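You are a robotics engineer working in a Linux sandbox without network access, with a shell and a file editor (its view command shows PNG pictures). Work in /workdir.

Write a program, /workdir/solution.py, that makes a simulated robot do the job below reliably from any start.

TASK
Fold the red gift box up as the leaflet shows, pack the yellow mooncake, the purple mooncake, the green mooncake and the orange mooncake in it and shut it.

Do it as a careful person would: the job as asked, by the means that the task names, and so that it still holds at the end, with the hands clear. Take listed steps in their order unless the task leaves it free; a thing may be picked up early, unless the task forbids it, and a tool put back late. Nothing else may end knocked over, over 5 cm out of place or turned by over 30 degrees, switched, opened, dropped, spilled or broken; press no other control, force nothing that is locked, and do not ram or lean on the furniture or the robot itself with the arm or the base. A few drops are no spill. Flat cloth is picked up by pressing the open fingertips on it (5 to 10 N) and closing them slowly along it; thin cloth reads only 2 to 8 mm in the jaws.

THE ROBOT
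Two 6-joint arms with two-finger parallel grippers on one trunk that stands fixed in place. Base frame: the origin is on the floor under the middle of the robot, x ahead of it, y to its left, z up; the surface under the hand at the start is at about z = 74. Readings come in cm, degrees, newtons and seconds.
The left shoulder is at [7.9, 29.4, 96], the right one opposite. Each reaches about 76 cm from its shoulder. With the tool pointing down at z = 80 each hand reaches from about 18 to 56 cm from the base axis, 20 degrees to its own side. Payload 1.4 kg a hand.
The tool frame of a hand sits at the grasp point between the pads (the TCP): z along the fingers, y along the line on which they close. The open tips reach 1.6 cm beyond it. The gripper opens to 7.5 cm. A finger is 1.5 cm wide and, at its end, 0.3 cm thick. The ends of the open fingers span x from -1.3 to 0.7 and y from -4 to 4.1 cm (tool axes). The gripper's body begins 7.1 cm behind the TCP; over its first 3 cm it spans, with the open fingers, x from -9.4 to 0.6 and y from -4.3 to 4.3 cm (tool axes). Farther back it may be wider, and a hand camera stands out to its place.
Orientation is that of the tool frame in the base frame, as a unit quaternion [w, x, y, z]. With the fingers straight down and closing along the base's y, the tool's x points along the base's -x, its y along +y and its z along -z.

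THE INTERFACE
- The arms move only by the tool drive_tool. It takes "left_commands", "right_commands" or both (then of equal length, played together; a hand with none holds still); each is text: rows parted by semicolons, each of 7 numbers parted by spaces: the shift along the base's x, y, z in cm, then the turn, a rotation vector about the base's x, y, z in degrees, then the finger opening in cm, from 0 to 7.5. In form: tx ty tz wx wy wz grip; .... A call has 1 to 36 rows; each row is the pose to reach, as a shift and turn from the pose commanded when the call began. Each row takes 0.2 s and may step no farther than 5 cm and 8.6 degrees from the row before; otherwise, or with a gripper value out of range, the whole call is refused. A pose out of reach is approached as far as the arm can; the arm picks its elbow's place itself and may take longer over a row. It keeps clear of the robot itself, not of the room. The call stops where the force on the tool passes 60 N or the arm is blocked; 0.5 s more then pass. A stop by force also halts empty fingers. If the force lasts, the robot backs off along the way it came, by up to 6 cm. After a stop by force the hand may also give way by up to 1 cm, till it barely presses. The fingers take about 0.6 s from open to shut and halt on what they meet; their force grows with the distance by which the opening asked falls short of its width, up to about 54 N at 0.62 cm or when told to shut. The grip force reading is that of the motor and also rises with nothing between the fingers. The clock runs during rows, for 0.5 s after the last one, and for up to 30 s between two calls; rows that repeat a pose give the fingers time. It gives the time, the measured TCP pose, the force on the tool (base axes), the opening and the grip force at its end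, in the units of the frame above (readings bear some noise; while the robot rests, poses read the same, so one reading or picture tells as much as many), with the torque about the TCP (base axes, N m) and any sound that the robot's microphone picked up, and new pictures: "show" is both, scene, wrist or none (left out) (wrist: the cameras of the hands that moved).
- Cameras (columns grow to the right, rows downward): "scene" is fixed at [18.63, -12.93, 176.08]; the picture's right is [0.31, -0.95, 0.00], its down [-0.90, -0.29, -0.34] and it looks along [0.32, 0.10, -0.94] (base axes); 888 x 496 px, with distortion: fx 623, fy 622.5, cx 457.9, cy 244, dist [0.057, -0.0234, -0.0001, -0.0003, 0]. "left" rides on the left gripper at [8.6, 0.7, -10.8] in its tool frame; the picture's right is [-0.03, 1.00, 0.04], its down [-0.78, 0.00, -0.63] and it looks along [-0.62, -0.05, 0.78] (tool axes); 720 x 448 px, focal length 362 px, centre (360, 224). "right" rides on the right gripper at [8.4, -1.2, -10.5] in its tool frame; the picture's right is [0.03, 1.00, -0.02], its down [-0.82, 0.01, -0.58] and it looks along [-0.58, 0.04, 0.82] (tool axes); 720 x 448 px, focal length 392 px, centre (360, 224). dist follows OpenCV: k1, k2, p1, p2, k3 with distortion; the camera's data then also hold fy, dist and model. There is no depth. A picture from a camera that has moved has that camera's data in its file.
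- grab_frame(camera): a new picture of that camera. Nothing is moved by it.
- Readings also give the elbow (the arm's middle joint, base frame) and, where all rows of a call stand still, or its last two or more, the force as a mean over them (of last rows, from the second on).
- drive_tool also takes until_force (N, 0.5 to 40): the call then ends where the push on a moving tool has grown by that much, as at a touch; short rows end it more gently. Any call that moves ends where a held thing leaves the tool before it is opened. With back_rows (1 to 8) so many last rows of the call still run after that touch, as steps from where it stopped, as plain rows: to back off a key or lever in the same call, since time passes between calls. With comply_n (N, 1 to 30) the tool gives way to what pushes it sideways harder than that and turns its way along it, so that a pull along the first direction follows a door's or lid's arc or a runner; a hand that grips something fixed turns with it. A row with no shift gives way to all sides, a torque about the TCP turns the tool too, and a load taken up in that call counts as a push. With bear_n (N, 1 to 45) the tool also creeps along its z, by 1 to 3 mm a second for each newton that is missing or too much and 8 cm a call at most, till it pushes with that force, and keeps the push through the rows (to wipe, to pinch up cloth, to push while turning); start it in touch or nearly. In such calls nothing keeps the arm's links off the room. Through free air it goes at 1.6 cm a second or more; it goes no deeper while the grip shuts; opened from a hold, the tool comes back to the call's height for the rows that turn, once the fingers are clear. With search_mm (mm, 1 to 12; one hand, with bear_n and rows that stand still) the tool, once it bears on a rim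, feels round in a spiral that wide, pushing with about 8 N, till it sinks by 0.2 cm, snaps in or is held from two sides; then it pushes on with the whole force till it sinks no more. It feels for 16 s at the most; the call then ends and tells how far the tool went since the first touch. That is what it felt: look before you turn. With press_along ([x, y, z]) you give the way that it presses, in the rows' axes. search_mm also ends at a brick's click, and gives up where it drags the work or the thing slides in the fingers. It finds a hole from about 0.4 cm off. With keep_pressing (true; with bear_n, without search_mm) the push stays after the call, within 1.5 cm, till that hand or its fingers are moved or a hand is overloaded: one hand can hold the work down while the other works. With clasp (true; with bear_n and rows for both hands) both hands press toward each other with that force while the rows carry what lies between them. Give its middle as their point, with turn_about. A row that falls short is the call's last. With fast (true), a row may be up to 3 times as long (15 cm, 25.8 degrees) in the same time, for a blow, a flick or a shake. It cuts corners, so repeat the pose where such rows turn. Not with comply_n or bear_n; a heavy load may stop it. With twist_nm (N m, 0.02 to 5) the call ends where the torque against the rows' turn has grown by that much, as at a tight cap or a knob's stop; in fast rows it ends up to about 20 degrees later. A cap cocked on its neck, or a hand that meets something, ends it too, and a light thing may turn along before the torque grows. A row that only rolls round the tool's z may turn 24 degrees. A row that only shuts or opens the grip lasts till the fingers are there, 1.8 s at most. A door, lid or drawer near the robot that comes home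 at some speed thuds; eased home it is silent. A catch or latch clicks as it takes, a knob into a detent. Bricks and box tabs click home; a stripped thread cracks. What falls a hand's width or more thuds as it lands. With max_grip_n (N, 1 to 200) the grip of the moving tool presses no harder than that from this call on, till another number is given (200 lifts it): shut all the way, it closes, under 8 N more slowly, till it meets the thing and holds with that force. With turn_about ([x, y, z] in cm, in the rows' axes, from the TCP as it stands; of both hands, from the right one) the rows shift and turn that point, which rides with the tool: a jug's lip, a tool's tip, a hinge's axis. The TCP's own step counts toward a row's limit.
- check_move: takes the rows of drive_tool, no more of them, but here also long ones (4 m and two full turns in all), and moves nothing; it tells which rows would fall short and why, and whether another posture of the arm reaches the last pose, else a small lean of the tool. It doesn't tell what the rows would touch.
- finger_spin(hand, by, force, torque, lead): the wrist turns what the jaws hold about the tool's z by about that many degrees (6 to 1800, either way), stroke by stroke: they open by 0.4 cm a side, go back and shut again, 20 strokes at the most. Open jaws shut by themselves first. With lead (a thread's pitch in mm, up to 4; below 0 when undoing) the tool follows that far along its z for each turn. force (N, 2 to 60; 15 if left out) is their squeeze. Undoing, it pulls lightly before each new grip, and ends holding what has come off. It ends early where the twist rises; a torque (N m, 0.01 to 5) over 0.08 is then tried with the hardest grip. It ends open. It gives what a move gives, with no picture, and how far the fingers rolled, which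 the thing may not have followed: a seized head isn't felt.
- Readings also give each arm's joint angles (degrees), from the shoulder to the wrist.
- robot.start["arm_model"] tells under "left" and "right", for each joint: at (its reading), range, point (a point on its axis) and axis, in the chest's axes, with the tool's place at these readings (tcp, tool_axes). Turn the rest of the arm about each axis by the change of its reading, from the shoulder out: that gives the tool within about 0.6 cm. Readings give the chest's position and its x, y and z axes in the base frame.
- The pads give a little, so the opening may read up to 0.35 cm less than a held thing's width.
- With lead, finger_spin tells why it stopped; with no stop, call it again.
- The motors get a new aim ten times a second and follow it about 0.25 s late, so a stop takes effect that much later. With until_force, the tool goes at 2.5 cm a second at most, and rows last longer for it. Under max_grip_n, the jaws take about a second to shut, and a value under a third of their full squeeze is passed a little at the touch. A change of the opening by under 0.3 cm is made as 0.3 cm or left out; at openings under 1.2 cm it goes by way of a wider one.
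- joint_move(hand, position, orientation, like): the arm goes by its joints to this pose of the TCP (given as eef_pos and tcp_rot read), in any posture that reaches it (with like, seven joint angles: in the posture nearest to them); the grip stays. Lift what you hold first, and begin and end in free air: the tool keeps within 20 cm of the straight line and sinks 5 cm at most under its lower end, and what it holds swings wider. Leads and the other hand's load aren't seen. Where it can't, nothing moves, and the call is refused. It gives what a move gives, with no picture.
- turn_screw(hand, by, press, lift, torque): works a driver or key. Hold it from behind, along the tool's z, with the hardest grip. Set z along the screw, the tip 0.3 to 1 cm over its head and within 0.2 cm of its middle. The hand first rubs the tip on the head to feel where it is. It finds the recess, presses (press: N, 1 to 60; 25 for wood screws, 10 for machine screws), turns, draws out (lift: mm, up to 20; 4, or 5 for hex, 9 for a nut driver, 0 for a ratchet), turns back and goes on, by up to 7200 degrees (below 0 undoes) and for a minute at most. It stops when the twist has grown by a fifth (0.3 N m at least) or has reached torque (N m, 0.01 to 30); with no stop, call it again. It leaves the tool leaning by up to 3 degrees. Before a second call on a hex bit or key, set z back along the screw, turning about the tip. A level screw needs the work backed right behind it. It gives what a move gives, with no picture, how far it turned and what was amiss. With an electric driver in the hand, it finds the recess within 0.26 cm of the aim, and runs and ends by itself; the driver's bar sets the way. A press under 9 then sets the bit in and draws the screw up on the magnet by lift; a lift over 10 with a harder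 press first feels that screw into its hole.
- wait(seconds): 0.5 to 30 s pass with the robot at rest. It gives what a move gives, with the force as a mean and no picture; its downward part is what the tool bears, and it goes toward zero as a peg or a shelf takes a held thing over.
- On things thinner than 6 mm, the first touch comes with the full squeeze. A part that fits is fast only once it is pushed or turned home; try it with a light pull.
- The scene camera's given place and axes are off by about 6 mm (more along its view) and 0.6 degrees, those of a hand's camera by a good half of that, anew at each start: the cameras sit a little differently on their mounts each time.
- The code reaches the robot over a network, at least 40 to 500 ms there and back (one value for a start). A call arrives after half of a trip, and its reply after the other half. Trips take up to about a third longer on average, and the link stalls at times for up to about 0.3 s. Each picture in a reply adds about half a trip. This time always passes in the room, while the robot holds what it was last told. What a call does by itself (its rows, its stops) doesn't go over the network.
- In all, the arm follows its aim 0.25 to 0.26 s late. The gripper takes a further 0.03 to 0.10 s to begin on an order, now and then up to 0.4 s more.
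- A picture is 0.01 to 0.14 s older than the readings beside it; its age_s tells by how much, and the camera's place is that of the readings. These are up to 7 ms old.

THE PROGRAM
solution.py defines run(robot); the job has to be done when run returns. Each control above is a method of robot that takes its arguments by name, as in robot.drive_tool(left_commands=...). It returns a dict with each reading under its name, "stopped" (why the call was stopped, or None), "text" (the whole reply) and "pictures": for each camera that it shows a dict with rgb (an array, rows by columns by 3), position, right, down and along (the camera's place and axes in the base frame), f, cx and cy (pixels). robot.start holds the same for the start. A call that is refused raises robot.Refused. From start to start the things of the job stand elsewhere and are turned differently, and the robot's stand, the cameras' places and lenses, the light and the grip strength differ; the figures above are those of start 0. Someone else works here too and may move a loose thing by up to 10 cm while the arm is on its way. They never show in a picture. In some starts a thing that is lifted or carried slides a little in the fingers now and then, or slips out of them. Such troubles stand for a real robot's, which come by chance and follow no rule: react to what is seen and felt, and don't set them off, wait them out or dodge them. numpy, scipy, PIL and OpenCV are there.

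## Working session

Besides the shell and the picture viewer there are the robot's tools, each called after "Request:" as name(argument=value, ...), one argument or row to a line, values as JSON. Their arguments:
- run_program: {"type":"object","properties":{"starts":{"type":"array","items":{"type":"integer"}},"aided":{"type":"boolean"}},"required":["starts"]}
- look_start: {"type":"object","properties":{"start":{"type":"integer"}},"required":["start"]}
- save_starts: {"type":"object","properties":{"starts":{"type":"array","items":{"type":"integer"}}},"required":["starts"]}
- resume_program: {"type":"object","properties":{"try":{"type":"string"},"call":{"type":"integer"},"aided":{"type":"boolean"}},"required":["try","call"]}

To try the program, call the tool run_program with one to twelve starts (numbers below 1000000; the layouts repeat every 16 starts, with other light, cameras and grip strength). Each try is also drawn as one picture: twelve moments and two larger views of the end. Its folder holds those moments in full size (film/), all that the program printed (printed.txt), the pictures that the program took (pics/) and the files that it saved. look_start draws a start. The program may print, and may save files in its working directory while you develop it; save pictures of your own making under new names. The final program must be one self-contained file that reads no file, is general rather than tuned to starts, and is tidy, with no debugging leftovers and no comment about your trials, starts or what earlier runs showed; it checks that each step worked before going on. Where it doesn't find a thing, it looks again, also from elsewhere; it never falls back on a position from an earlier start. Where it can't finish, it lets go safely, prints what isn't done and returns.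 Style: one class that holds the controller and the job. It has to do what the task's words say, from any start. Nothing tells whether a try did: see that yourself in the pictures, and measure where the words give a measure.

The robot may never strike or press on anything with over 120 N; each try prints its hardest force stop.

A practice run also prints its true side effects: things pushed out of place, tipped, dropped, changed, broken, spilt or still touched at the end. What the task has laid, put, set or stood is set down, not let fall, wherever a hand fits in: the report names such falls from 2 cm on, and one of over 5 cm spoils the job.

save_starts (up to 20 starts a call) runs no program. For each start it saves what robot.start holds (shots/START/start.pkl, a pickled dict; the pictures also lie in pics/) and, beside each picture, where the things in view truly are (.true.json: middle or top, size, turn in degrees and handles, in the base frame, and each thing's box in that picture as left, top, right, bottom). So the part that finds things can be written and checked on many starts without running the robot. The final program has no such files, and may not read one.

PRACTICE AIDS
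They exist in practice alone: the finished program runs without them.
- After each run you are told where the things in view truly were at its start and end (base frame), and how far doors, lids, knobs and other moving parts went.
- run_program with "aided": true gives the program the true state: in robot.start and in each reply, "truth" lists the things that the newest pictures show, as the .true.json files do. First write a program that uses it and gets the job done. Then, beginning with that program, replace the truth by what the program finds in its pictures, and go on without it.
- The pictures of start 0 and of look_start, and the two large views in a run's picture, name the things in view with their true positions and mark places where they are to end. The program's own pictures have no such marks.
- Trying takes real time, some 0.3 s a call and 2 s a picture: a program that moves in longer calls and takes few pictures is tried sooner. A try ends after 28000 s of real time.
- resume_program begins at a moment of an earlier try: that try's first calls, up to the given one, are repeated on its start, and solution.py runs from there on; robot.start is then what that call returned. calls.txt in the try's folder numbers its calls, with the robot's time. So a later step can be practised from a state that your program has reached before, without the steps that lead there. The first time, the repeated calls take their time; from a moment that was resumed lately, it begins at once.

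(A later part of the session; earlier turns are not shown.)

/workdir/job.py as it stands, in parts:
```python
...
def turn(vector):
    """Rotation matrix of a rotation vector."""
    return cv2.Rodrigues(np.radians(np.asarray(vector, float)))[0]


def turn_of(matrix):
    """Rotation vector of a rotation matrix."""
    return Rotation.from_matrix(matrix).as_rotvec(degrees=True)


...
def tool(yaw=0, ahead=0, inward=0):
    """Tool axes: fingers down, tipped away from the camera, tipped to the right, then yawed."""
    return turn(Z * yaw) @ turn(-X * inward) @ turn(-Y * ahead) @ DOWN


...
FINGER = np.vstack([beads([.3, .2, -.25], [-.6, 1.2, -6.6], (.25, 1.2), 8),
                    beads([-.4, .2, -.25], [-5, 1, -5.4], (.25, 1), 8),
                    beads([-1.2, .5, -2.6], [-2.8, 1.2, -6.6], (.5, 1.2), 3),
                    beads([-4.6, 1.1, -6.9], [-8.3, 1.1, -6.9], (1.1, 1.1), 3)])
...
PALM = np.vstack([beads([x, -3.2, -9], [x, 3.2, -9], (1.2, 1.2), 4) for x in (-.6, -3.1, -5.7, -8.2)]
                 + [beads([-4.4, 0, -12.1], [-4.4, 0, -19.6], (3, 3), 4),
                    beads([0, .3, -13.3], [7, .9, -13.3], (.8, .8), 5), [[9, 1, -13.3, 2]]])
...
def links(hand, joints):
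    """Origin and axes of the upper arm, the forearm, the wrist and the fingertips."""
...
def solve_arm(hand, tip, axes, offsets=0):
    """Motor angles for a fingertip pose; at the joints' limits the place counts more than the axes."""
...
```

```bash
cd /workdir && P=runs/162_start311/pics; python3 mont.py 3 500 $P/098_left.png $P/101_left.png $P/103_left.png; cat src/a_head.py
```

```text
"""Folds a roll-end gift box from its flat blank, packs four mooncakes and shuts the lid.

Lengths are in cm and angles in degrees.  The box frame has its origin on the table under the
middle of the box floor, X toward the lid and Y to the left.  Hand poses are those of the point
between the fingertips.  They are written for the left hand and mirrored for the right one.
"""
import re
from collections import namedtuple
from itertools import islice

import cv2
import numpy as np
from scipy.spatial import cKDTree
from scipy.spatial.distance import cdist
from scipy.spatial.transform import Rotation

X, Y, Z = np.eye(3)
SIDE = {'left': 1, 'right': -1}
OTHER = {'left': 'right', 'right': 'left'}
CAKE_HUES = {'purple': (210, 353), 'green': (62, 200), 'yellow': (7, 62), 'orange': (7, 62)}    # the last two go alike
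TABLE, TABLE_HALF = 74, 62
CAKE_HEIGHT = 2.4
CAKE_GRIP = 1.7     # N; well under what dents a cake
NOTCH = .1          # the steps in which the jaws come to rest
SLOPES = (22, 42)   # of the fingers, to pass the front wall and the open lid with a cake
ANY_SLOPE = (25, 12, 40, 0, 52, -15)
LEAFLET_HALF, LEAFLET_LENGTH, LEAFLET_LEAN = 21, 29.7, 27

# A waypoint; what is left out stays as it was.  `push` is the force that the fingertips exert.
Way = namedtuple('Way', 'at axes grip push', defaults=(None,) * 4)


def turn(vector):
    """Rotation matrix of a rotation vector."""
    return cv2.Rodrigues(np.radians(np.asarray(vector, float)))[0]


def turn_of(matrix):
    """Rotation vector of a rotation matrix."""
    return Rotation.from_matrix(matrix).as_rotvec(degrees=True)


def sin(angle):
    return np.sin(np.radians(angle))


def cos(angle):
    return np.cos(np.radians(angle))


def bearing(x, y):
    return np.degrees(np.arctan2(y, x))


def wrap(angle, period=360):
    return (angle + period / 2) % period - period / 2


def tool(yaw=0, ahead=0, inward=0):
    """Tool axes: fingers down, tipped away from the camera, tipped to the right, then yawed."""
    return turn(Z * yaw) @ turn(-X * inward) @ turn(-Y * ahead) @ DOWN


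def beads(start, end, radii, count):
    """A row of spheres, each as x, y, z, radius."""
    return np.c_[np.linspace(start, end, count), np.linspace(*radii, count)]


# ---------------------------------------------------------------------------- the arm

DOWN = np.diag([-1., 1, -1])
UPPER_ARM, FOREARM, WRIST_LINK = 26.4, np.array([24.5, 0, 6]), 7.4
WRIST_TO_TIP, TCP_TO_TIP = np.array([4.4, 0, 18.23]), 1.6
LOWEST = np.array([-146, -86, -72, -176, -86, -115.])
HIGHEST = np.array([146, 116, 83, -3, 86, 115.])
STIFFNESS = np.array([80, 80, 80, 10, 10, 10.])        # N m per radian

FINGER = np.vstack([beads([.3, .2, -.25], [-.6, 1.2, -6.6], (.25, 1.2), 8),
                    beads([-.4, .2, -.25], [-5, 1, -5.4], (.25, 1), 8),
                    beads([-1.2, .5, -2.6], [-2.8, 1.2, -6.6], (.5, 1.2), 3),
                    beads([-4.6, 1.1, -6.9], [-8.3, 1.1, -6.9], (1.1, 1.1), 3)])
FINGER_EDGES = np.array([[x, k * (.35 + .28 * up), -up] for up in np.arange(0, 6.1, .25)
                         for x in (.55, -.65 - up) for k in (1, -1)])
PALM = np.vstack([beads([x, -3.2, -9], [x, 3.2, -9], (1.2, 1.2), 4) for x in (-.6, -3.1, -5.7, -8.2)]
                 + [beads([-4.4, 0, -12.1], [-4.4, 0, -19.6], (3, 3), 4),
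                    beads([0, .3, -13.3], [7, .9, -13.3], (.8, .8), 5), [[9, 1, -13.3, 2]]])
HEEL = np.array([.6, 0, -8.7])                         # the palm's edge on the camera's side
EYE = np.array([8.4, .8, -12.3])
WRIST = np.array([[8, 0, -7.4, 3.4], [6, 0, -7.4, 3.4], [3, 0, -3, 3], [0, -1, 0, 3.6], [0, 1, 0, 3.6]])
LOWER_LINK = beads([3, 0, 6], [22, 0, 6], (3.3, 3), 7)
UPPER_LINK = beads([0, 0, 10], [0, 0, UPPER_ARM], (4.2, 4.5), 5)
TRUNK = np.array([[-10, -43.7, 76.5], [17.6, 43.7, 86.8]])      # with the gap that the robot keeps


def shoulder(hand):
    return np.array([6, 30 * SIDE[hand], 96.])


def links(hand, joints):
    """Origin and axes of the upper arm, the forearm, the wrist and the fingertips."""
    swing = turn(Z * joints[0])
    upper, fore, wrist = (swing @ turn(Y * pitch) for pitch in np.cumsum(joints[1:4]))
    axes = wrist @ turn(X * joints[4]) @ turn(Z * joints[5]) @ DOWN
    root = shoulder(hand) + 2 * swing[:, 0]
    elbow = root + UPPER_ARM * upper[:, 2]
    knuckle = elbow + fore @ FOREARM
    tip = knuckle - WRIST_LINK * wrist[:, 2] + axes @ WRIST_TO_TIP
    return (root, upper), (elbow, fore), (knuckle, wrist), (tip, axes)


def jacobian(hand, joints):
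    """Motion of the fingertips (shift, then turn) per radian of each joint."""
    (root, upper), (elbow, _), (knuckle, wrist), (tip, axes) = links(hand, joints)
    centre = tip - axes @ WRIST_TO_TIP
    about = np.array([Z, upper[:, 1], upper[:, 1], upper[:, 1], wrist[:, 0], -axes[:, 2]])
    arms = tip - np.array([shoulder(hand), root, elbow, knuckle, centre, centre])
    return np.c_[np.cross(about, arms), about].T


def solve_arm(hand, tip, axes, offsets=0):
    """Motor angles for a fingertip pose; at the joints' limits the place counts more than the axes."""
    centre = tip - axes @ WRIST_TO_TIP - shoulder(hand)
    swing = bearing(*centre[:2])
    m = turn(-Z * swing) @ axes @ DOWN
    pitch = bearing(m[2, 2], m[0, 2])
    out = np.hypot(*centre[:2]) - 2 + WRIST_LINK * sin(pitch)
    up = centre[2] + WRIST_LINK * cos(pitch)
    fore = np.linalg.norm(FOREARM)
    bend = (out ** 2 + up ** 2 - UPPER_ARM ** 2 - fore ** 2) / (2 * UPPER_ARM * fore)
    bend = np.degrees(np.arccos(np.clip(bend, -1, 1)))
    lift = bearing(up, out) - bearing(UPPER_ARM + fore * cos(bend), fore * sin(bend))
    elbow = bend - 90 + bearing(FOREARM[0], FOREARM[2])
    exact = np.array([swing, lift, elbow, pitch - lift - elbow,
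                      -bearing(np.hypot(*m[1, :2]), m[1, 2]), bearing(m[1, 1], m[1, 0])]) - offsets
    joints = np.clip(exact, LOWEST, HIGHEST)
    if (joints == exact).all():
        return joints
    weight = np.array([1, 1, 1, 3, 3, 3.])
    for _ in range(15):
        at, has = links(hand, joints + offsets)[3]
        miss = np.r_[tip - at, cv2.Rodrigues(axes @ has.T)[0][:, 0]] * weight
        slope = jacobian(hand, joints + offsets) * weight[:, None]
        for _ in range(3):
            step = np.degrees(np.linalg.solve(slope.T @ slope + .3 * np.eye(6), slope.T @ miss))
            slope[:, ((joints <= LOWEST) & (step < 0)) | ((joints >= HIGHEST) & (step > 0))] = 0
        joints = np.clip(joints + step / max(1, np.abs(step).max() / 15), LOWEST, HIGHEST)
        if np.abs(step).max() < .05:
            break
    return joints


# ---------------------------------------------------------------------------- the blank

CARD = .3
FLOOR_X, FLOOR_Y, WALL = 6.4, 9.8, 6.3
EAR_Y, EAR, WALL_TOP, FLAP = 9.5, 6., .7, 13.1
LID_Y, LID, WING, TUCK = 8.76, 12.5, 5.35, 5.8
RIDGE = FLOOR_X + WALL + LID
SPRING = .022       # N cm for each cm of a crease and each degree beyond its angle of rest
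Panel = namedtuple('Panel', 'parent pivot axis outline')


def set_after(angle):
    """The angle to which a crease springs back after it has been held at this one."""
    return .62 * (angle - 10)


def cut_blank():
    """The panels as they lie flat, each hinged to its parent."""
    panels = {}

    def add(name, parent, pivot, away, outline):
        panels[name] = Panel(parent, np.array([*pivot, CARD / 2]), np.cross(away, Z), np.array(outline))

    def both(half):
        return half + [(x, -y) for x, y in reversed(half)]

    top, end = FLOOR_X + WALL, FLOOR_X + WALL + LID
    add('floor', None, (0, 0), X, both([(-FLOOR_X, FLOOR_Y), (FLOOR_X, FLOOR_Y)]))
    for wall, e in (('front', -1), ('back', 1)):
        add(wall + ' wall', 'floor', (e * FLOOR_X, 0), e * X, both([(e * FLOOR_X, EAR_Y), (e * top, EAR_Y)]))
    add('lid', 'back wall', (top, 0), X, both([(top, LID_Y), (end, LID_Y)]))
    corner = [(end + TUCK - 2.8 + 2.8 * sin(a), 5.45 + 2.8 * cos(a)) for a in (0, 30, 60, 90)]
    add('tuck flap', 'lid', (end, 0), X, both([(end, 8.25)] + corner))
    ear = np.array([(6.7, EAR_Y), (6.7, EAR_Y + EAR), (10.8, EAR_Y + EAR), (12.2, 13.2), (12.4, EAR_Y)])
    wing = np.array([(13, LID_Y), (13.2, 9.7), (13.9, 10.9), (15.2, 12.3),
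                     (18.1, LID_Y + WING), (22.6, LID_Y + WING), (24.6, LID_Y)])
    creases = FLOOR_Y + np.array([0, WALL, WALL + WALL_TOP, FLAP])
    strips = (('outer wall', FLOOR_X, FLOOR_X), ('wall top', 6.05, 6.05), ('inner wall', 6.05, 5.8))
    for side, k in SIDE.items():
        for wall, e in (('front', -1), ('back', 1)):
            add(f'{side} {wall} ear', wall + ' wall', (0, k * EAR_Y), k * Y, ear * (e, k))
        add(side + ' lid wing', 'lid', (0, k * LID_Y), k * Y, wing * (1, k))
        parent = 'floor'
        for (name, a, b), near, far in zip(strips, k * creases, k * creases[1:]):
            add(f'{side} {name}', parent, (0, near), k * Y, [(-a, near), (-b, far), (b, far), (a, near)])
            parent = f'{side} {name}'
    return panels


def trace_rims(panels):
    """Each panel's bounding lines, and points on its rim: panel, x, y, outward normal, is it a cut."""
    bounds = np.tile([0, 0, 1.], (len(panels), 10, 1))
    points = []
    for i, panel in enumerate(panels.values()):
        for j, (a, b) in enumerate(zip(panel.outline, np.roll(panel.outline, -1, 0))):
            length = np.linalg.norm(b - a)
            normal = (b - a)[::-1] * (1, -1) / length
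            normal *= np.sign(normal @ (a - panel.outline.mean(0)))
            bounds[i, j] = *normal, normal @ a
            count = max(1, int(length / .7))
            points += [(i, *(a + (b - a) * (n + .5) / count), *normal) for n in range(count)]
    points = np.array(points)
    points = points[(points[:, 1] > -12) | (np.abs(points[:, 2]) > 1.3)]       # not at the thumb notch
    beyond = points[:, 1:3] + .1 * points[:, 3:]
    joined = (bounds[..., :2] @ beyond.T < bounds[..., 2:]).all(1).any(0)
    return bounds, np.c_[points, ~joined]


def dot_faces(bounds, rim):
    """Points all over the panels: the panel of each, and its place on the flat blank."""
    grid = np.mgrid[-13:32:1.2, -24:24:1.2].reshape(2, -1)
    panel, spot = np.nonzero((bounds[..., :2] @ grid < bounds[..., 2:]).all(1))
    return np.r_[panel, rim[:, 0].astype(int)], np.r_[grid.T[spot], rim[:, 1:3]]


PANELS = cut_blank()
NAMES = list(PANELS)
BOUNDS, RIM = trace_rims(PANELS)
FACES = dot_faces(BOUNDS, RIM)


def carried_by(name):
    """The panel and those on which it hangs."""
    return [name] + carried_by(PANELS[name].parent) if name else []


HANGS_ON = np.array([[other in carried_by(name) for other in NAMES[1:]] for name in NAMES])

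# ---------------------------------------------------------------------------- what is estimated
# One vector holds the box (x, y, z, heading), its crease angles, the errors of the arms (base shift
# and turn, joint offsets, tool turn), of the cameras' mounts and of the newest pictures, and
# last how far the box has rocked back onto its back wall.

CREASE = {name: 3 + i for i, name in enumerate(NAMES) if i}
ARM = {'left': slice(20, 35), 'right': slice(35, 50)}
MOUNT = {'left': slice(50, 56), 'right': slice(56, 62), 'scene': slice(62, 68)}
JITTER = {'left': slice(68, 74), 'right': slice(74, 80), 'scene': slice(80, 86)}
ROCK = 86
ARM_SPREAD = [.55] * 3 + [.6] * 3 + [.3, .4, .4, 2, 2, 2] + [.2] * 3
MOUNT_SPREAD = [.35] * 3 + [.3] * 3
JITTER_SPREAD = [.08] * 3 + [.15] * 3
FIRST_SPREAD = np.array([3, 3, 1.5, 5] + [.1] * 16 + ARM_SPREAD * 2 + MOUNT_SPREAD * 2
                        + [.7, .7, 1.2, .7, .7, .7] + JITTER_SPREAD * 3 + [.01])


def panel_frames(state):
    """For each panel, the turn and the shift that take it from the flat blank to its place."""
    heading, rock = turn(Z * state[3]), turn(Y * state[ROCK])
    turns, shifts = [heading @ rock], [state[:3] + heading @ (X - rock @ X) * FLOOR_X]
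    for name in NAMES[1:]:
        panel = PANELS[name]
        parent = NAMES.index(panel.parent)
        fold = turn(panel.axis * state[CREASE[name]])
        turns.append(turns[parent] @ fold)
        shifts.append(shifts[parent] + turns[parent] @ (panel.pivot - fold @ panel.pivot))
    return np.array(turns), np.array(shifts)


def true_links(state, hand, motors):
    """The arm's links where they truly are at these motor angles."""
    error = state[ARM[hand]]
    base, foot = turn(error[3:6]), shoulder(hand)
    frames = [(foot + error[:3] + base @ (at - foot), base @ axes)
              for at, axes in links(hand, motors + error[6:12])]
    return frames[:3] + [(frames[3][0], frames[3][1] @ turn(error[12:]))]


def on_leaflet(pose, spots):
    """Points of the leaflet, given across (-1 to 1) and up its face (0 to 1)."""
    x, y, z, heading = pose
    side, up = (spots * np.array([LEAFLET_HALF, LEAFLET_LENGTH])).T
    back = up * sin(LEAFLET_LEAN)
    return np.stack([x + back * cos(heading) - side * sin(heading), y + back * sin(heading) + side * cos(heading),
                     z + up * cos(LEAFLET_LEAN)], -1)


def project(picture, pose, points):
    """Pixels at which a camera with this pose sees the points."""
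    seen = (points - pose[0]) @ pose[1]
    flat = seen[..., :2] / np.maximum(seen[..., 2:], .5)
    if 'dist' in picture:
        r = np.minimum((flat ** 2).sum(-1, keepdims=True), 2.5)
        k1, k2, _, _, k3 = picture['dist']
        flat = flat * (1 + r * (k1 + r * (k2 + r * k3)))
    return flat * (picture['f'], picture.get('fy', picture['f'])) + (picture['cx'], picture['cy'])


def sample(image, pixels):
    return cv2.remap(image, pixels.astype(np.float32), None, cv2.INTER_LINEAR)


def redness(rgb):
    smooth = cv2.GaussianBlur(rgb.astype(np.float32), (0, 0), .6)
    return (smooth[..., 0] - smooth[..., 1]) / (smooth[..., 0] + smooth[..., 1] + 12)


WORLD = np.zeros(4)
SIDE_WALL = ('outer wall', 'wall top', 'inner wall')
END = {'front': -1, 'back': 1}
TRAVEL = {'ear': (-75, 126), 'wall': (0, 92), 'lid': (0, 94), 'flap': (0, 106)}     # where other than 0 to 126
SURE = .5       # the share of the expected outline that has to be found
LOOSE = 6       # a crease angle in more doubt than this is searched for over its whole range
```

View /workdir/v/m.png

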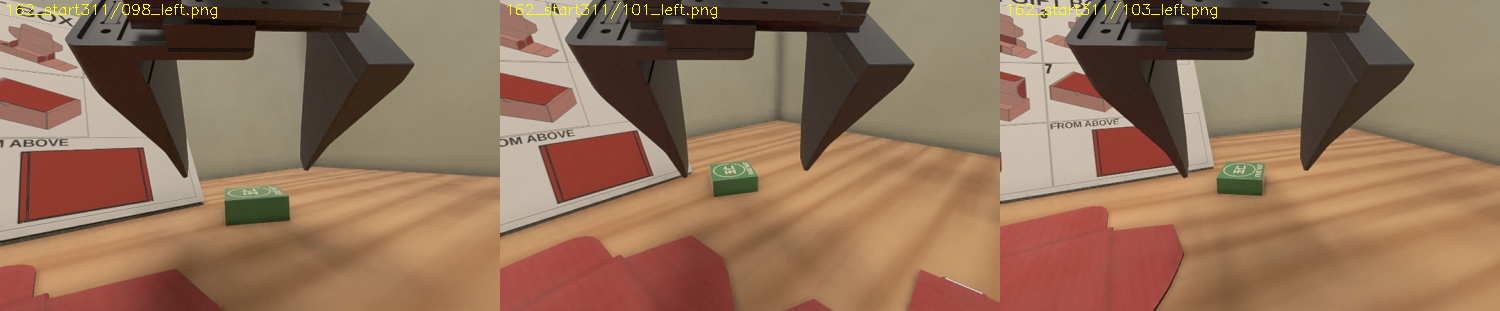

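```bash
cd /workdir && cat src/c_move.py
```

```text
    # ------------------------------------------------------------------------ moving

    def frame(self, hand, place=None):
        """Origin and axes in which a hand's waypoints are given; the right hand's are mirrored."""
        place = self.state if place is None else place
        return np.array(place[:3]), turn(Z * place[3]) * (1, SIDE[hand], 1)

    def tip(self, hand, motors=None, place=None):
        """Where the fingertips are, in the terms of the hand's waypoints."""
        origin, frame = self.frame(hand, place)
        at, axes = true_links(self.state, hand, self.motors(hand) if motors is None else motors)[3]
        return frame.T @ (at - origin), frame.T @ axes * (1, SIDE[hand], 1)

    def solve(self, hand, way, place=None):
        """The motor angles that truly bring the fingertips to a waypoint."""
        origin, frame = self.frame(hand, place)
        error, foot = self.state[ARM[hand]], shoulder(hand)
        base = turn(error[3:6])
        at = foot + base.T @ (origin + frame @ way.at - foot - error[:3])
        axes = base.T @ (frame @ way.axes * (1, SIDE[hand], 1)) @ turn(-error[12:])
        return solve_arm(hand, at, axes, error[6:12])

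    def clearance(self, hand, motors, grip, obstacles, bare=0):
        """The arm's gaps to the cakes and the other arm, the box, the table, the trunk, the leaflet and the walls.

        The last `bare` cm of the fingers may touch the box and the table."""
        card, spheres = obstacles
        body = self.body(hand, motors, grip)
        at, radius = body[:, :3], body[:, 3]
        counts = np.r_[np.tile(-FINGER[:, 2] > bare, 2), np.ones(len(body) - 2 * len(FINGER), bool)]
        x, y, z = ((at - self.leaflet[:3]) @ turn(Z * self.leaflet[3])).T
        stand = np.c_[z * sin(LEAFLET_LEAN) - x * cos(LEAFLET_LEAN), np.abs(y) - LEAFLET_HALF,
                      z - LEAFLET_LENGTH * cos(LEAFLET_LEAN)] - 1
        gaps = [(cdist(at, spheres[:, :3]) - spheres[:, 3]).min(1) - radius,
                (card.query(at, distance_upper_bound=12)[0] - radius - CARD)[counts],
                (at[:, 2] - radius - self.state[2])[counts]]
        for outside in (np.maximum(TRUNK[0] - at, at - TRUNK[1]), stand):
            gaps.append(np.linalg.norm(np.maximum(outside, 0), axis=1) + np.minimum(outside.max(1), 0) - radius)
        gaps[3] = np.r_[gaps[3], (np.linalg.norm(at - shoulder(hand) + 2 * Z, axis=1) - radius - 7)[:-len(UPPER_LINK)]]
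        gaps[4] = np.r_[gaps[4], TABLE_HALF - np.abs(y) - radius]
        return np.array([gap.min() for gap in gaps])

    def bent(self, angles):
        """The estimate with some creases at other angles."""
        state = self.state.copy()
        for name, angle in (angles or {}).items():
            state[CREASE[name]] = angle
        return state

    def obstacles(self, hand, angles=None):
        turns, shifts = panel_frames(self.bent(angles))
        card = np.einsum('pij,pj->pi', turns[FACES[0], :, :2], FACES[1]) + shifts[FACES[0]]
        return cKDTree(card), np.vstack([self.body(OTHER[hand]), self.cake_spheres()])

    def things(self, but=None):
        """The obstacles without a cake and without the other arm, which can make way."""
        return self.obstacles('left')[0], np.vstack([np.zeros(4), self.cake_spheres(but)])

    def room(self, hand, way, obstacles, bare=0, place=None):
        """How freely a hand takes a pose: its least gap, less what it misses the pose by."""
        motors = self.solve(hand, way, place)
        at, axes = self.tip(hand, motors, place)
        miss = 3 * np.linalg.norm(at - way.at) + np.linalg.norm(turn_of(axes @ way.axes.T)) / 5
        gap = min(self.clearance(hand, motors, way.grip, obstacles, bare).min(), 2)
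        if way.push is not None:
            asked = motors + self.give(hand, motors, self.frame(hand, place)[1] @ way.push)
            gap = min(gap, self.clearance(hand, asked, way.grip, obstacles)[3])
        return gap - miss

    def roomiest(self, hand, ways, bare=0, place=None, angles=None):
        """The first of the poses that leave the most room."""
        obstacles = self.obstacles(hand, angles)
        return max(ways, key=lambda way: round(self.room(hand, way, obstacles, bare, place), 1))

    def give(self, hand, motors, push):
        """How far the soft joints give under a push."""
        arm = links(hand, motors)[3][1] @ self.contact[hand]
        return np.degrees(jacobian(hand, motors).T @ np.r_[push + .6 * Z, np.cross(arm, push * Z)] / 100 / STIFFNESS)

    def command(self, hand, motors, push):
        """The pose to ask for: beyond the wanted one by what the joints stick, sag and give."""
        friction = np.array([.3, .3 + .024 * np.linalg.norm(jacobian(hand, motors)[:2, 0]), .9, 1.05, .85, 1])
        aim = motors + friction * self.drag[hand] + self.give(hand, motors, push) + self.trim[hand]
        tip, axes = links(hand, np.clip(aim, LOWEST - 2, HIGHEST + 2))[3]
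        return tip - TCP_TO_TIP * axes[:, 2], axes

    def drive(self, hand, poses, **options):
        """One call through as many of the poses as it takes; tells how many are done and why it ended early."""
        origin, axes = self.commanded[hand]
        path, (at, spin) = [], self.commanded[hand]
        for i, (goal, goal_spin, grip) in enumerate(poses[:36]):
            shift, swing = goal - at, turn_of(goal_spin @ spin.T)
            count = 1 + int(max(np.linalg.norm(shift) / 4.8, np.linalg.norm(swing) / 8.4))
            path += [(at + shift * t, turn(swing * t) @ spin, grip, int(i + t)) for t in np.arange(1, count + 1) / count]
            at, spin = goal, goal_spin
        path = path[:36]
        text = ';'.join(' '.join(f'{number:.3f}' for number in (*(at - origin), *turn_of(spin @ axes.T), grip))
                        for at, spin, grip, _ in path)
        self.take(self.robot.drive_tool(**{hand + '_commands': text}, **options))
        why = self.reading['stopped'] or ''.join(self.reading[key] for key in self.reading if 'out of reach' in key)
        if not why:
            self.commanded[hand] = path[-1][:2]
            return path[-1][3], ''
        for halted in SIDE if self.reading['stopped'] else [hand]:
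            self.commanded[halted] = self.read_tcp(halted)
            self.adrift.add(halted)
        row, short = re.search(r'row (\d+)', why), re.search(r'short by ([\d.]+) cm and ([\d.]+) degrees', why)
        if not row:
            return 0, why
        at, spin, _, done = path[min(int(row[1]), len(path)) - 1]
        if short and not self.reading['stopped']:       # under a push the command lies beyond the pose that is read
            backs = self.commanded[hand][0] - at, turn_of(self.commanded[hand][1] @ spin.T)
            shift, swing = (back * min(1, float(by) / (np.linalg.norm(back) + 1e-9)) for back, by in zip(backs, short.groups()))
            self.commanded[hand] = at + shift, turn(swing) @ spin
        return done, why

    def play(self, hand, rows, **options):
        """Drives a hand through rows of motor angles, opening and push (base axes)."""
        poses = []
        for motors, grip, push in rows:
            self.drag[hand] = np.clip(self.drag[hand] + (motors - self.aim[hand]) / .4, -1, 1)
            self.aim[hand], self.grip[hand], self.push[hand] = motors, grip, push
            poses.append((*self.command(hand, motors, push), np.clip(grip, 0, 7.5)))
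        stops = 0
        while poses:
            done, why = self.drive(hand, poses, **options)
            poses, stops = poses[done:], stops + bool(why)
            if stops > 3 or (self.reading['stopped'] and 'left the tool' not in why):
                self.aim[hand], self.push[hand] = self.motors(hand), np.zeros(3)
                raise Unfinished(f'the {hand} hand was stopped: {why}')
            if self.reading['stopped']:
                other = OTHER[hand]
                self.drive(other, [(*self.command(other, self.aim[other], self.push[other]), self.grip[other])])

    def settle(self, hand):
        """Takes up, in free air, what the joints have stayed off their aim."""
        for _ in range(4):
            miss = self.aim[hand] - self.motors(hand)
            if np.linalg.norm(jacobian(hand, self.aim[hand])[:3] @ np.radians(miss)) < .12 or hand in self.adrift:
                break
            drag = np.where(np.abs(miss) > .12, np.sign(miss), self.drag[hand])
            self.trim[hand] += np.clip(miss, -1, 1) * np.where(drag * self.drag[hand] > .6, .6, -.4)
            self.drag[hand] = np.where(drag * self.drag[hand] > .6, self.drag[hand], .8 * drag)
            self.play(hand, [(self.aim[hand], self.grip[hand], self.push[hand])])

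    def regain(self, hand):
        """After a stop the robot's commanded pose is unknown; a move by the joints sets it anew."""
        at, axes = self.command(hand, self.aim[hand], np.zeros(3))
        x, y, z, w = Rotation.from_matrix(axes).as_quat()
        try:
            self.take(self.robot.joint_move(hand=hand, position=at.tolist(), orientation=[w, x, y, z],
                                            like=self.reading[hand + '_joint angles']))
        except self.robot.Refused:
            return
        self.commanded[hand] = at, axes
        self.adrift.discard(hand)

    def rows(self, hand, ways, speed=1.5, place=None):
        """Rows along straight lines through the waypoints, at `speed` cm a row."""
        frame = self.frame(hand, place)[1]
        last = Way(*self.tip(hand, self.aim[hand], place), self.grip[hand], frame.T @ self.push[hand])
        rows = []
        for way in ways:
            way = Way(*(old if new is None else np.asarray(new, float) for old, new in zip(last, way)))
            shift, spin, gain = way.at - last.at, turn_of(way.axes @ last.axes.T), way.push - last.push
            count = 1 + int(max(np.linalg.norm(shift) / speed, np.linalg.norm(spin) / 6,
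                                np.linalg.norm(gain) / 3, abs(way.grip - last.grip) / 2 / speed))
            for t in np.arange(1, count + 1) / count:
                motors = self.solve(hand, Way(last.at + shift * t, turn(spin * t) @ last.axes), place)
                rows.append((motors, last.grip + (way.grip - last.grip) * t, frame @ (last.push + gain * t)))
            last = way
        return rows

    def move(self, hand, *ways, speed=1.5, place=None, **options):
        self.play(hand, self.rows(hand, ways, speed, place), **options)

    def follow(self, hand, ways):
        """Pushes card along the waypoints, step by step, and harder by as much as the fingertips lag."""
        extra = 0
        for way in ways:
            along = way.push / (np.linalg.norm(way.push) + 1e-9)
            self.move(hand, way._replace(push=way.push + extra * along), speed=.7)
            slope = jacobian(hand, self.aim[hand])[:3].T @ self.frame(hand)[1] @ along
            lag = (self.tip(hand, self.aim[hand])[0] - self.tip(hand)[0]) @ along
            extra = np.clip(extra + .8 * lag / max(.3, (slope ** 2 / STIFFNESS).sum() / 100), -2, 5)

    def steer(self, hand, ways):
        """Like `follow`, for card that gives way in any direction; the other hand holds the box against the push."""
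        extra, down = np.zeros(3), self.push[OTHER[hand]] * Z
        for way in ways:
            self.move(OTHER[hand], Way(push=down - .8 * (way.push + extra) * X))
            self.move(hand, way._replace(push=way.push + extra), speed=.7)
            slope = jacobian(hand, self.aim[hand])[:3].T @ self.frame(hand)[1]
            lag = self.tip(hand, self.aim[hand])[0] - self.tip(hand)[0]
            if np.linalg.norm(lag) > 2:
                self.move(hand, Way(self.tip(hand)[0] - lag, push=0 * Z))
                self.move(OTHER[hand], Way(push=down))
                raise Unfinished(f'the {hand} hand is held up')
            extra += .8 * np.linalg.solve(slope.T / STIFFNESS @ slope / 100 + .2 * np.eye(3), lag)
            extra /= max(1, np.linalg.norm(extra) / 4)
        self.move(OTHER[hand], Way(push=down))

    @staticmethod
    def sweep(hand, stops):
        """Evenly spaced motor angles through the stops."""
        path = []
        for a, b in zip(stops, stops[1:]):
            rate = jacobian(hand, (a + b) / 2) @ np.radians(b - a)
            count = 1 + int(max(np.linalg.norm(rate[:3]) / 2.5, np.degrees(np.linalg.norm(rate[3:])) / 7,
                                np.abs(b - a).max() / 8))
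            path += list(np.linspace(a, b, count + 1)[1:])
        return path

    def route(self, hand, goal, grip):
        """Motor angles through free air to the goal, and the least gaps once the hand is under way."""
        obstacles = self.obstacles(hand)
        ends, grips = (self.aim[hand], goal), (self.grip[hand], grip)
        poses = [links(hand, end)[3] for end in ends]
        wanted = [min(2, self.clearance(hand, *end, obstacles).min()) for end in zip(ends, grips)]
        chance = np.random.default_rng(0)
        best = None
        for attempt in range(60):
            lift = Z * (2 + attempt % 5 * 4) + chance.normal(size=(2, 3)) * min(attempt // 5 * 2, 7)
            vias = [solve_arm(hand, at + by, axes) for (at, axes), by in zip(poses, lift)] if attempt else []
            path = self.sweep(hand, [ends[0], *vias, ends[1]])
            path = [(motors, grips[2 * i + 2 > len(path)]) for i, motors in enumerate(path)]
            gaps = np.array([self.clearance(hand, *row, obstacles) for row in path])
            steps = np.arange(len(path))
            short = np.minimum(2, np.minimum(wanted[0] + .3 * steps, wanted[1] + .3 * steps[::-1])) - gaps.min(1)
            cost = (np.maximum(short, 0) ** 2).sum() + .02 * len(path)
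            if best is None or cost < best[0]:
                best = cost, path, gaps[len(path) // 3:].min(0)
            if short.max() < .3:
                break
        return best[1:]

    def travel(self, hand, way, place=None):
        """Brings the hand to a waypoint, round whatever stands between; an idle other hand makes way."""
        if hand in self.holding:
            self.let_go(hand)
        grip, goal = self.grip[hand] if way.grip is None else way.grip, self.solve(hand, way, place)
        self.idle.discard(hand)
        path, gaps = self.route(hand, goal, grip)
        other = self.body(OTHER[hand])
        near = min((cdist(body[:, :3], other[:, :3]) - body[:, 3:] - other[:, 3]).min()
                   for body in (self.body(hand, *row) for row in path[len(path) // 3:]))
        if near < 4 and OTHER[hand] in self.idle:
            self.park(OTHER[hand])
            path, gaps = self.route(hand, goal, grip)
        if gaps[[0, 2, 3]].min() < -1:
            raise Unfinished(f'the {hand} hand has no free way')
        self.trim[hand], self.contact[hand] = np.zeros(6), np.zeros(3)
        self.play(hand, [(*row, np.zeros(3)) for row in path])
        if hand in self.adrift:
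            self.regain(hand)
```

```bash
cd /workdir && cat > t60.py <<'E'
from job import *
def body(hand,j,grip=7.5):
    tip,ax=links(hand,j)[3]
    f=np.vstack([np.c_[FINGER[:,:3]*(1,k,1)+(0,k*grip/2,0),FINGER[:,3]] for k in (1,-1)]+[PALM])
    return f[:,:3]@ax.T+tip,f[:,3]
for roll in (0,30,60,90):
  for a in (25,40,46,52,56,60,66,72):
    best=None
    for r in np.arange(55,82,.1):
        ax=tool(0,a)@turn(Z*roll); at=np.array([6+r,30,75.5])
        j=solve_arm('left',at,ax); t,h=links('left',j)[3]
        if np.linalg.norm(t-at)<.1 and np.linalg.norm(turn_of(h@ax.T))<1: best=r,j
    b,rad=body('left',best[1])
    print(roll,a,round(best[0],1),best[1].round(0),'low palm',((b[:,2]-rad)[44:].min()-75.5).round(1),'low finger',((b[:,2]-rad)[:44].min()-75.5).round(1))
print(np.hypot(75.8-6,30-2.2),np.hypot(70.4-6,30-4.7),np.hypot(75.8-6,32.2))
E
python3 t60.py
```

```text
0 25 60.6 [  0.  83. -72. -37.   0.   0.] low palm 6.1 low finger -0.2
0 40 67.0 [  0.  86. -72. -55.   0.   0.] low palm 2.2 low finger -0.3
0 46 69.3 [  0.  88. -72. -63.   0.   0.] low palm 0.5 low finger -0.3
0 52 71.3 [  0.  90. -72. -70.   0.   0.] low palm -1.1 low finger -0.3
0 56 72.6 [  0.  91. -72. -76.   0.   0.] low palm -2.3 low finger -0.4
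0 60 73.7 [  0.  93. -72. -82.   0.   0.] low palm -3.4 low finger -0.4
0 66 75.0 [  0.  95. -72. -90.   0.   0.] low palm -5.0 low finger -0.4
0 72 76.0 [  0.  98. -72. -98.   0.   0.] low palm -6.6 low finger -0.5
30 25 61.1 [ -2.  83. -72. -37.   1. -28.] low palm 6.4 low finger -1.0
30 40 67.4 [ -2.  86. -72. -55.   1. -28.] low palm 3.3 low finger -1.5
30 46 69.7 [ -2.  88. -72. -63.   1. -29.] low palm 1.7 low finger -1.7
30 52 71.6 [ -2.  90. -72. -71.   2. -29.] low palm 0.3 low finger -1.9
30 56 72.8 [ -2.  92. -72. -76.   2. -29.] low palm -0.8 low finger -2.0
30 60 73.9 [ -2.  93. -72. -82.   2. -29.] low palm -1.9 low finger -2.1
30 66 75.1 [ -2.  95. -72. -90.   2. -29.] low palm -3.4 low finger -2.2
30 72 76.1 [ -2.  98. -72. -99.   2. -29.] low palm -5.0 low finger -2.3
60 25 62.6 [ -4.  84. -72. -38.   2. -57.] low palm 5.8 low finger -1.6
60 40 68.6 [ -4.  88. -72. -56.   2. -57.] low palm 4.0 low finger -2.4
60 46 70.7 [ -4.  89. -72. -64.   2. -58.] low palm 3.1 low finger -2.7
60 52 72.5 [ -4.  92. -72. -72.   3. -58.] low palm 2.3 low finger -2.9
60 56 73.5 [ -4.  93. -72. -78.   3. -58.] low palm 1.7 low finger -3.1
60 60 74.4 [ -4.  95. -72. -83.   3. -58.] low palm 1.1 low finger -3.2
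60 66 75.5 [ -4.  97. -72. -92.   3. -59.] low palm -0.1 low finger -3.4
60 72 76.2 [  -3.  100.  -72. -100.    3.  -59.] low palm -1.5 low finger -3.6
90 25 64.6 [ -4.  85. -72. -39.   2. -86.] low palm 5.5 low finger -1.8
90 40 70.2 [ -4.  89. -72. -58.   3. -87.] low palm 3.5 low finger -2.6
90 46 72.0 [ -4.  91. -72. -66.   3. -87.] low palm 2.7 low finger -3.0
90 52 73.6 [ -4.  93. -72. -74.   3. -88.] low palm 1.7 low finger -3.2
90 56 74.5 [ -4.  95. -72. -80.   3. -88.] low palm 1.1 low finger -3.4
90 60 75.2 [ -4.  97. -72. -85.   3. -88.] low palm 0.4 low finger -3.6
90 66 76.0 [ -4.  99. -72. -94.   3. -89.] low palm -0.6 low finger -3.8
90 72 76.3 [  -4.  102.  -72. -102.    4.  -89.] low palm -1.5 low finger -3.9
75.13241643924411 69.1914011998601 76.86923962158075
```

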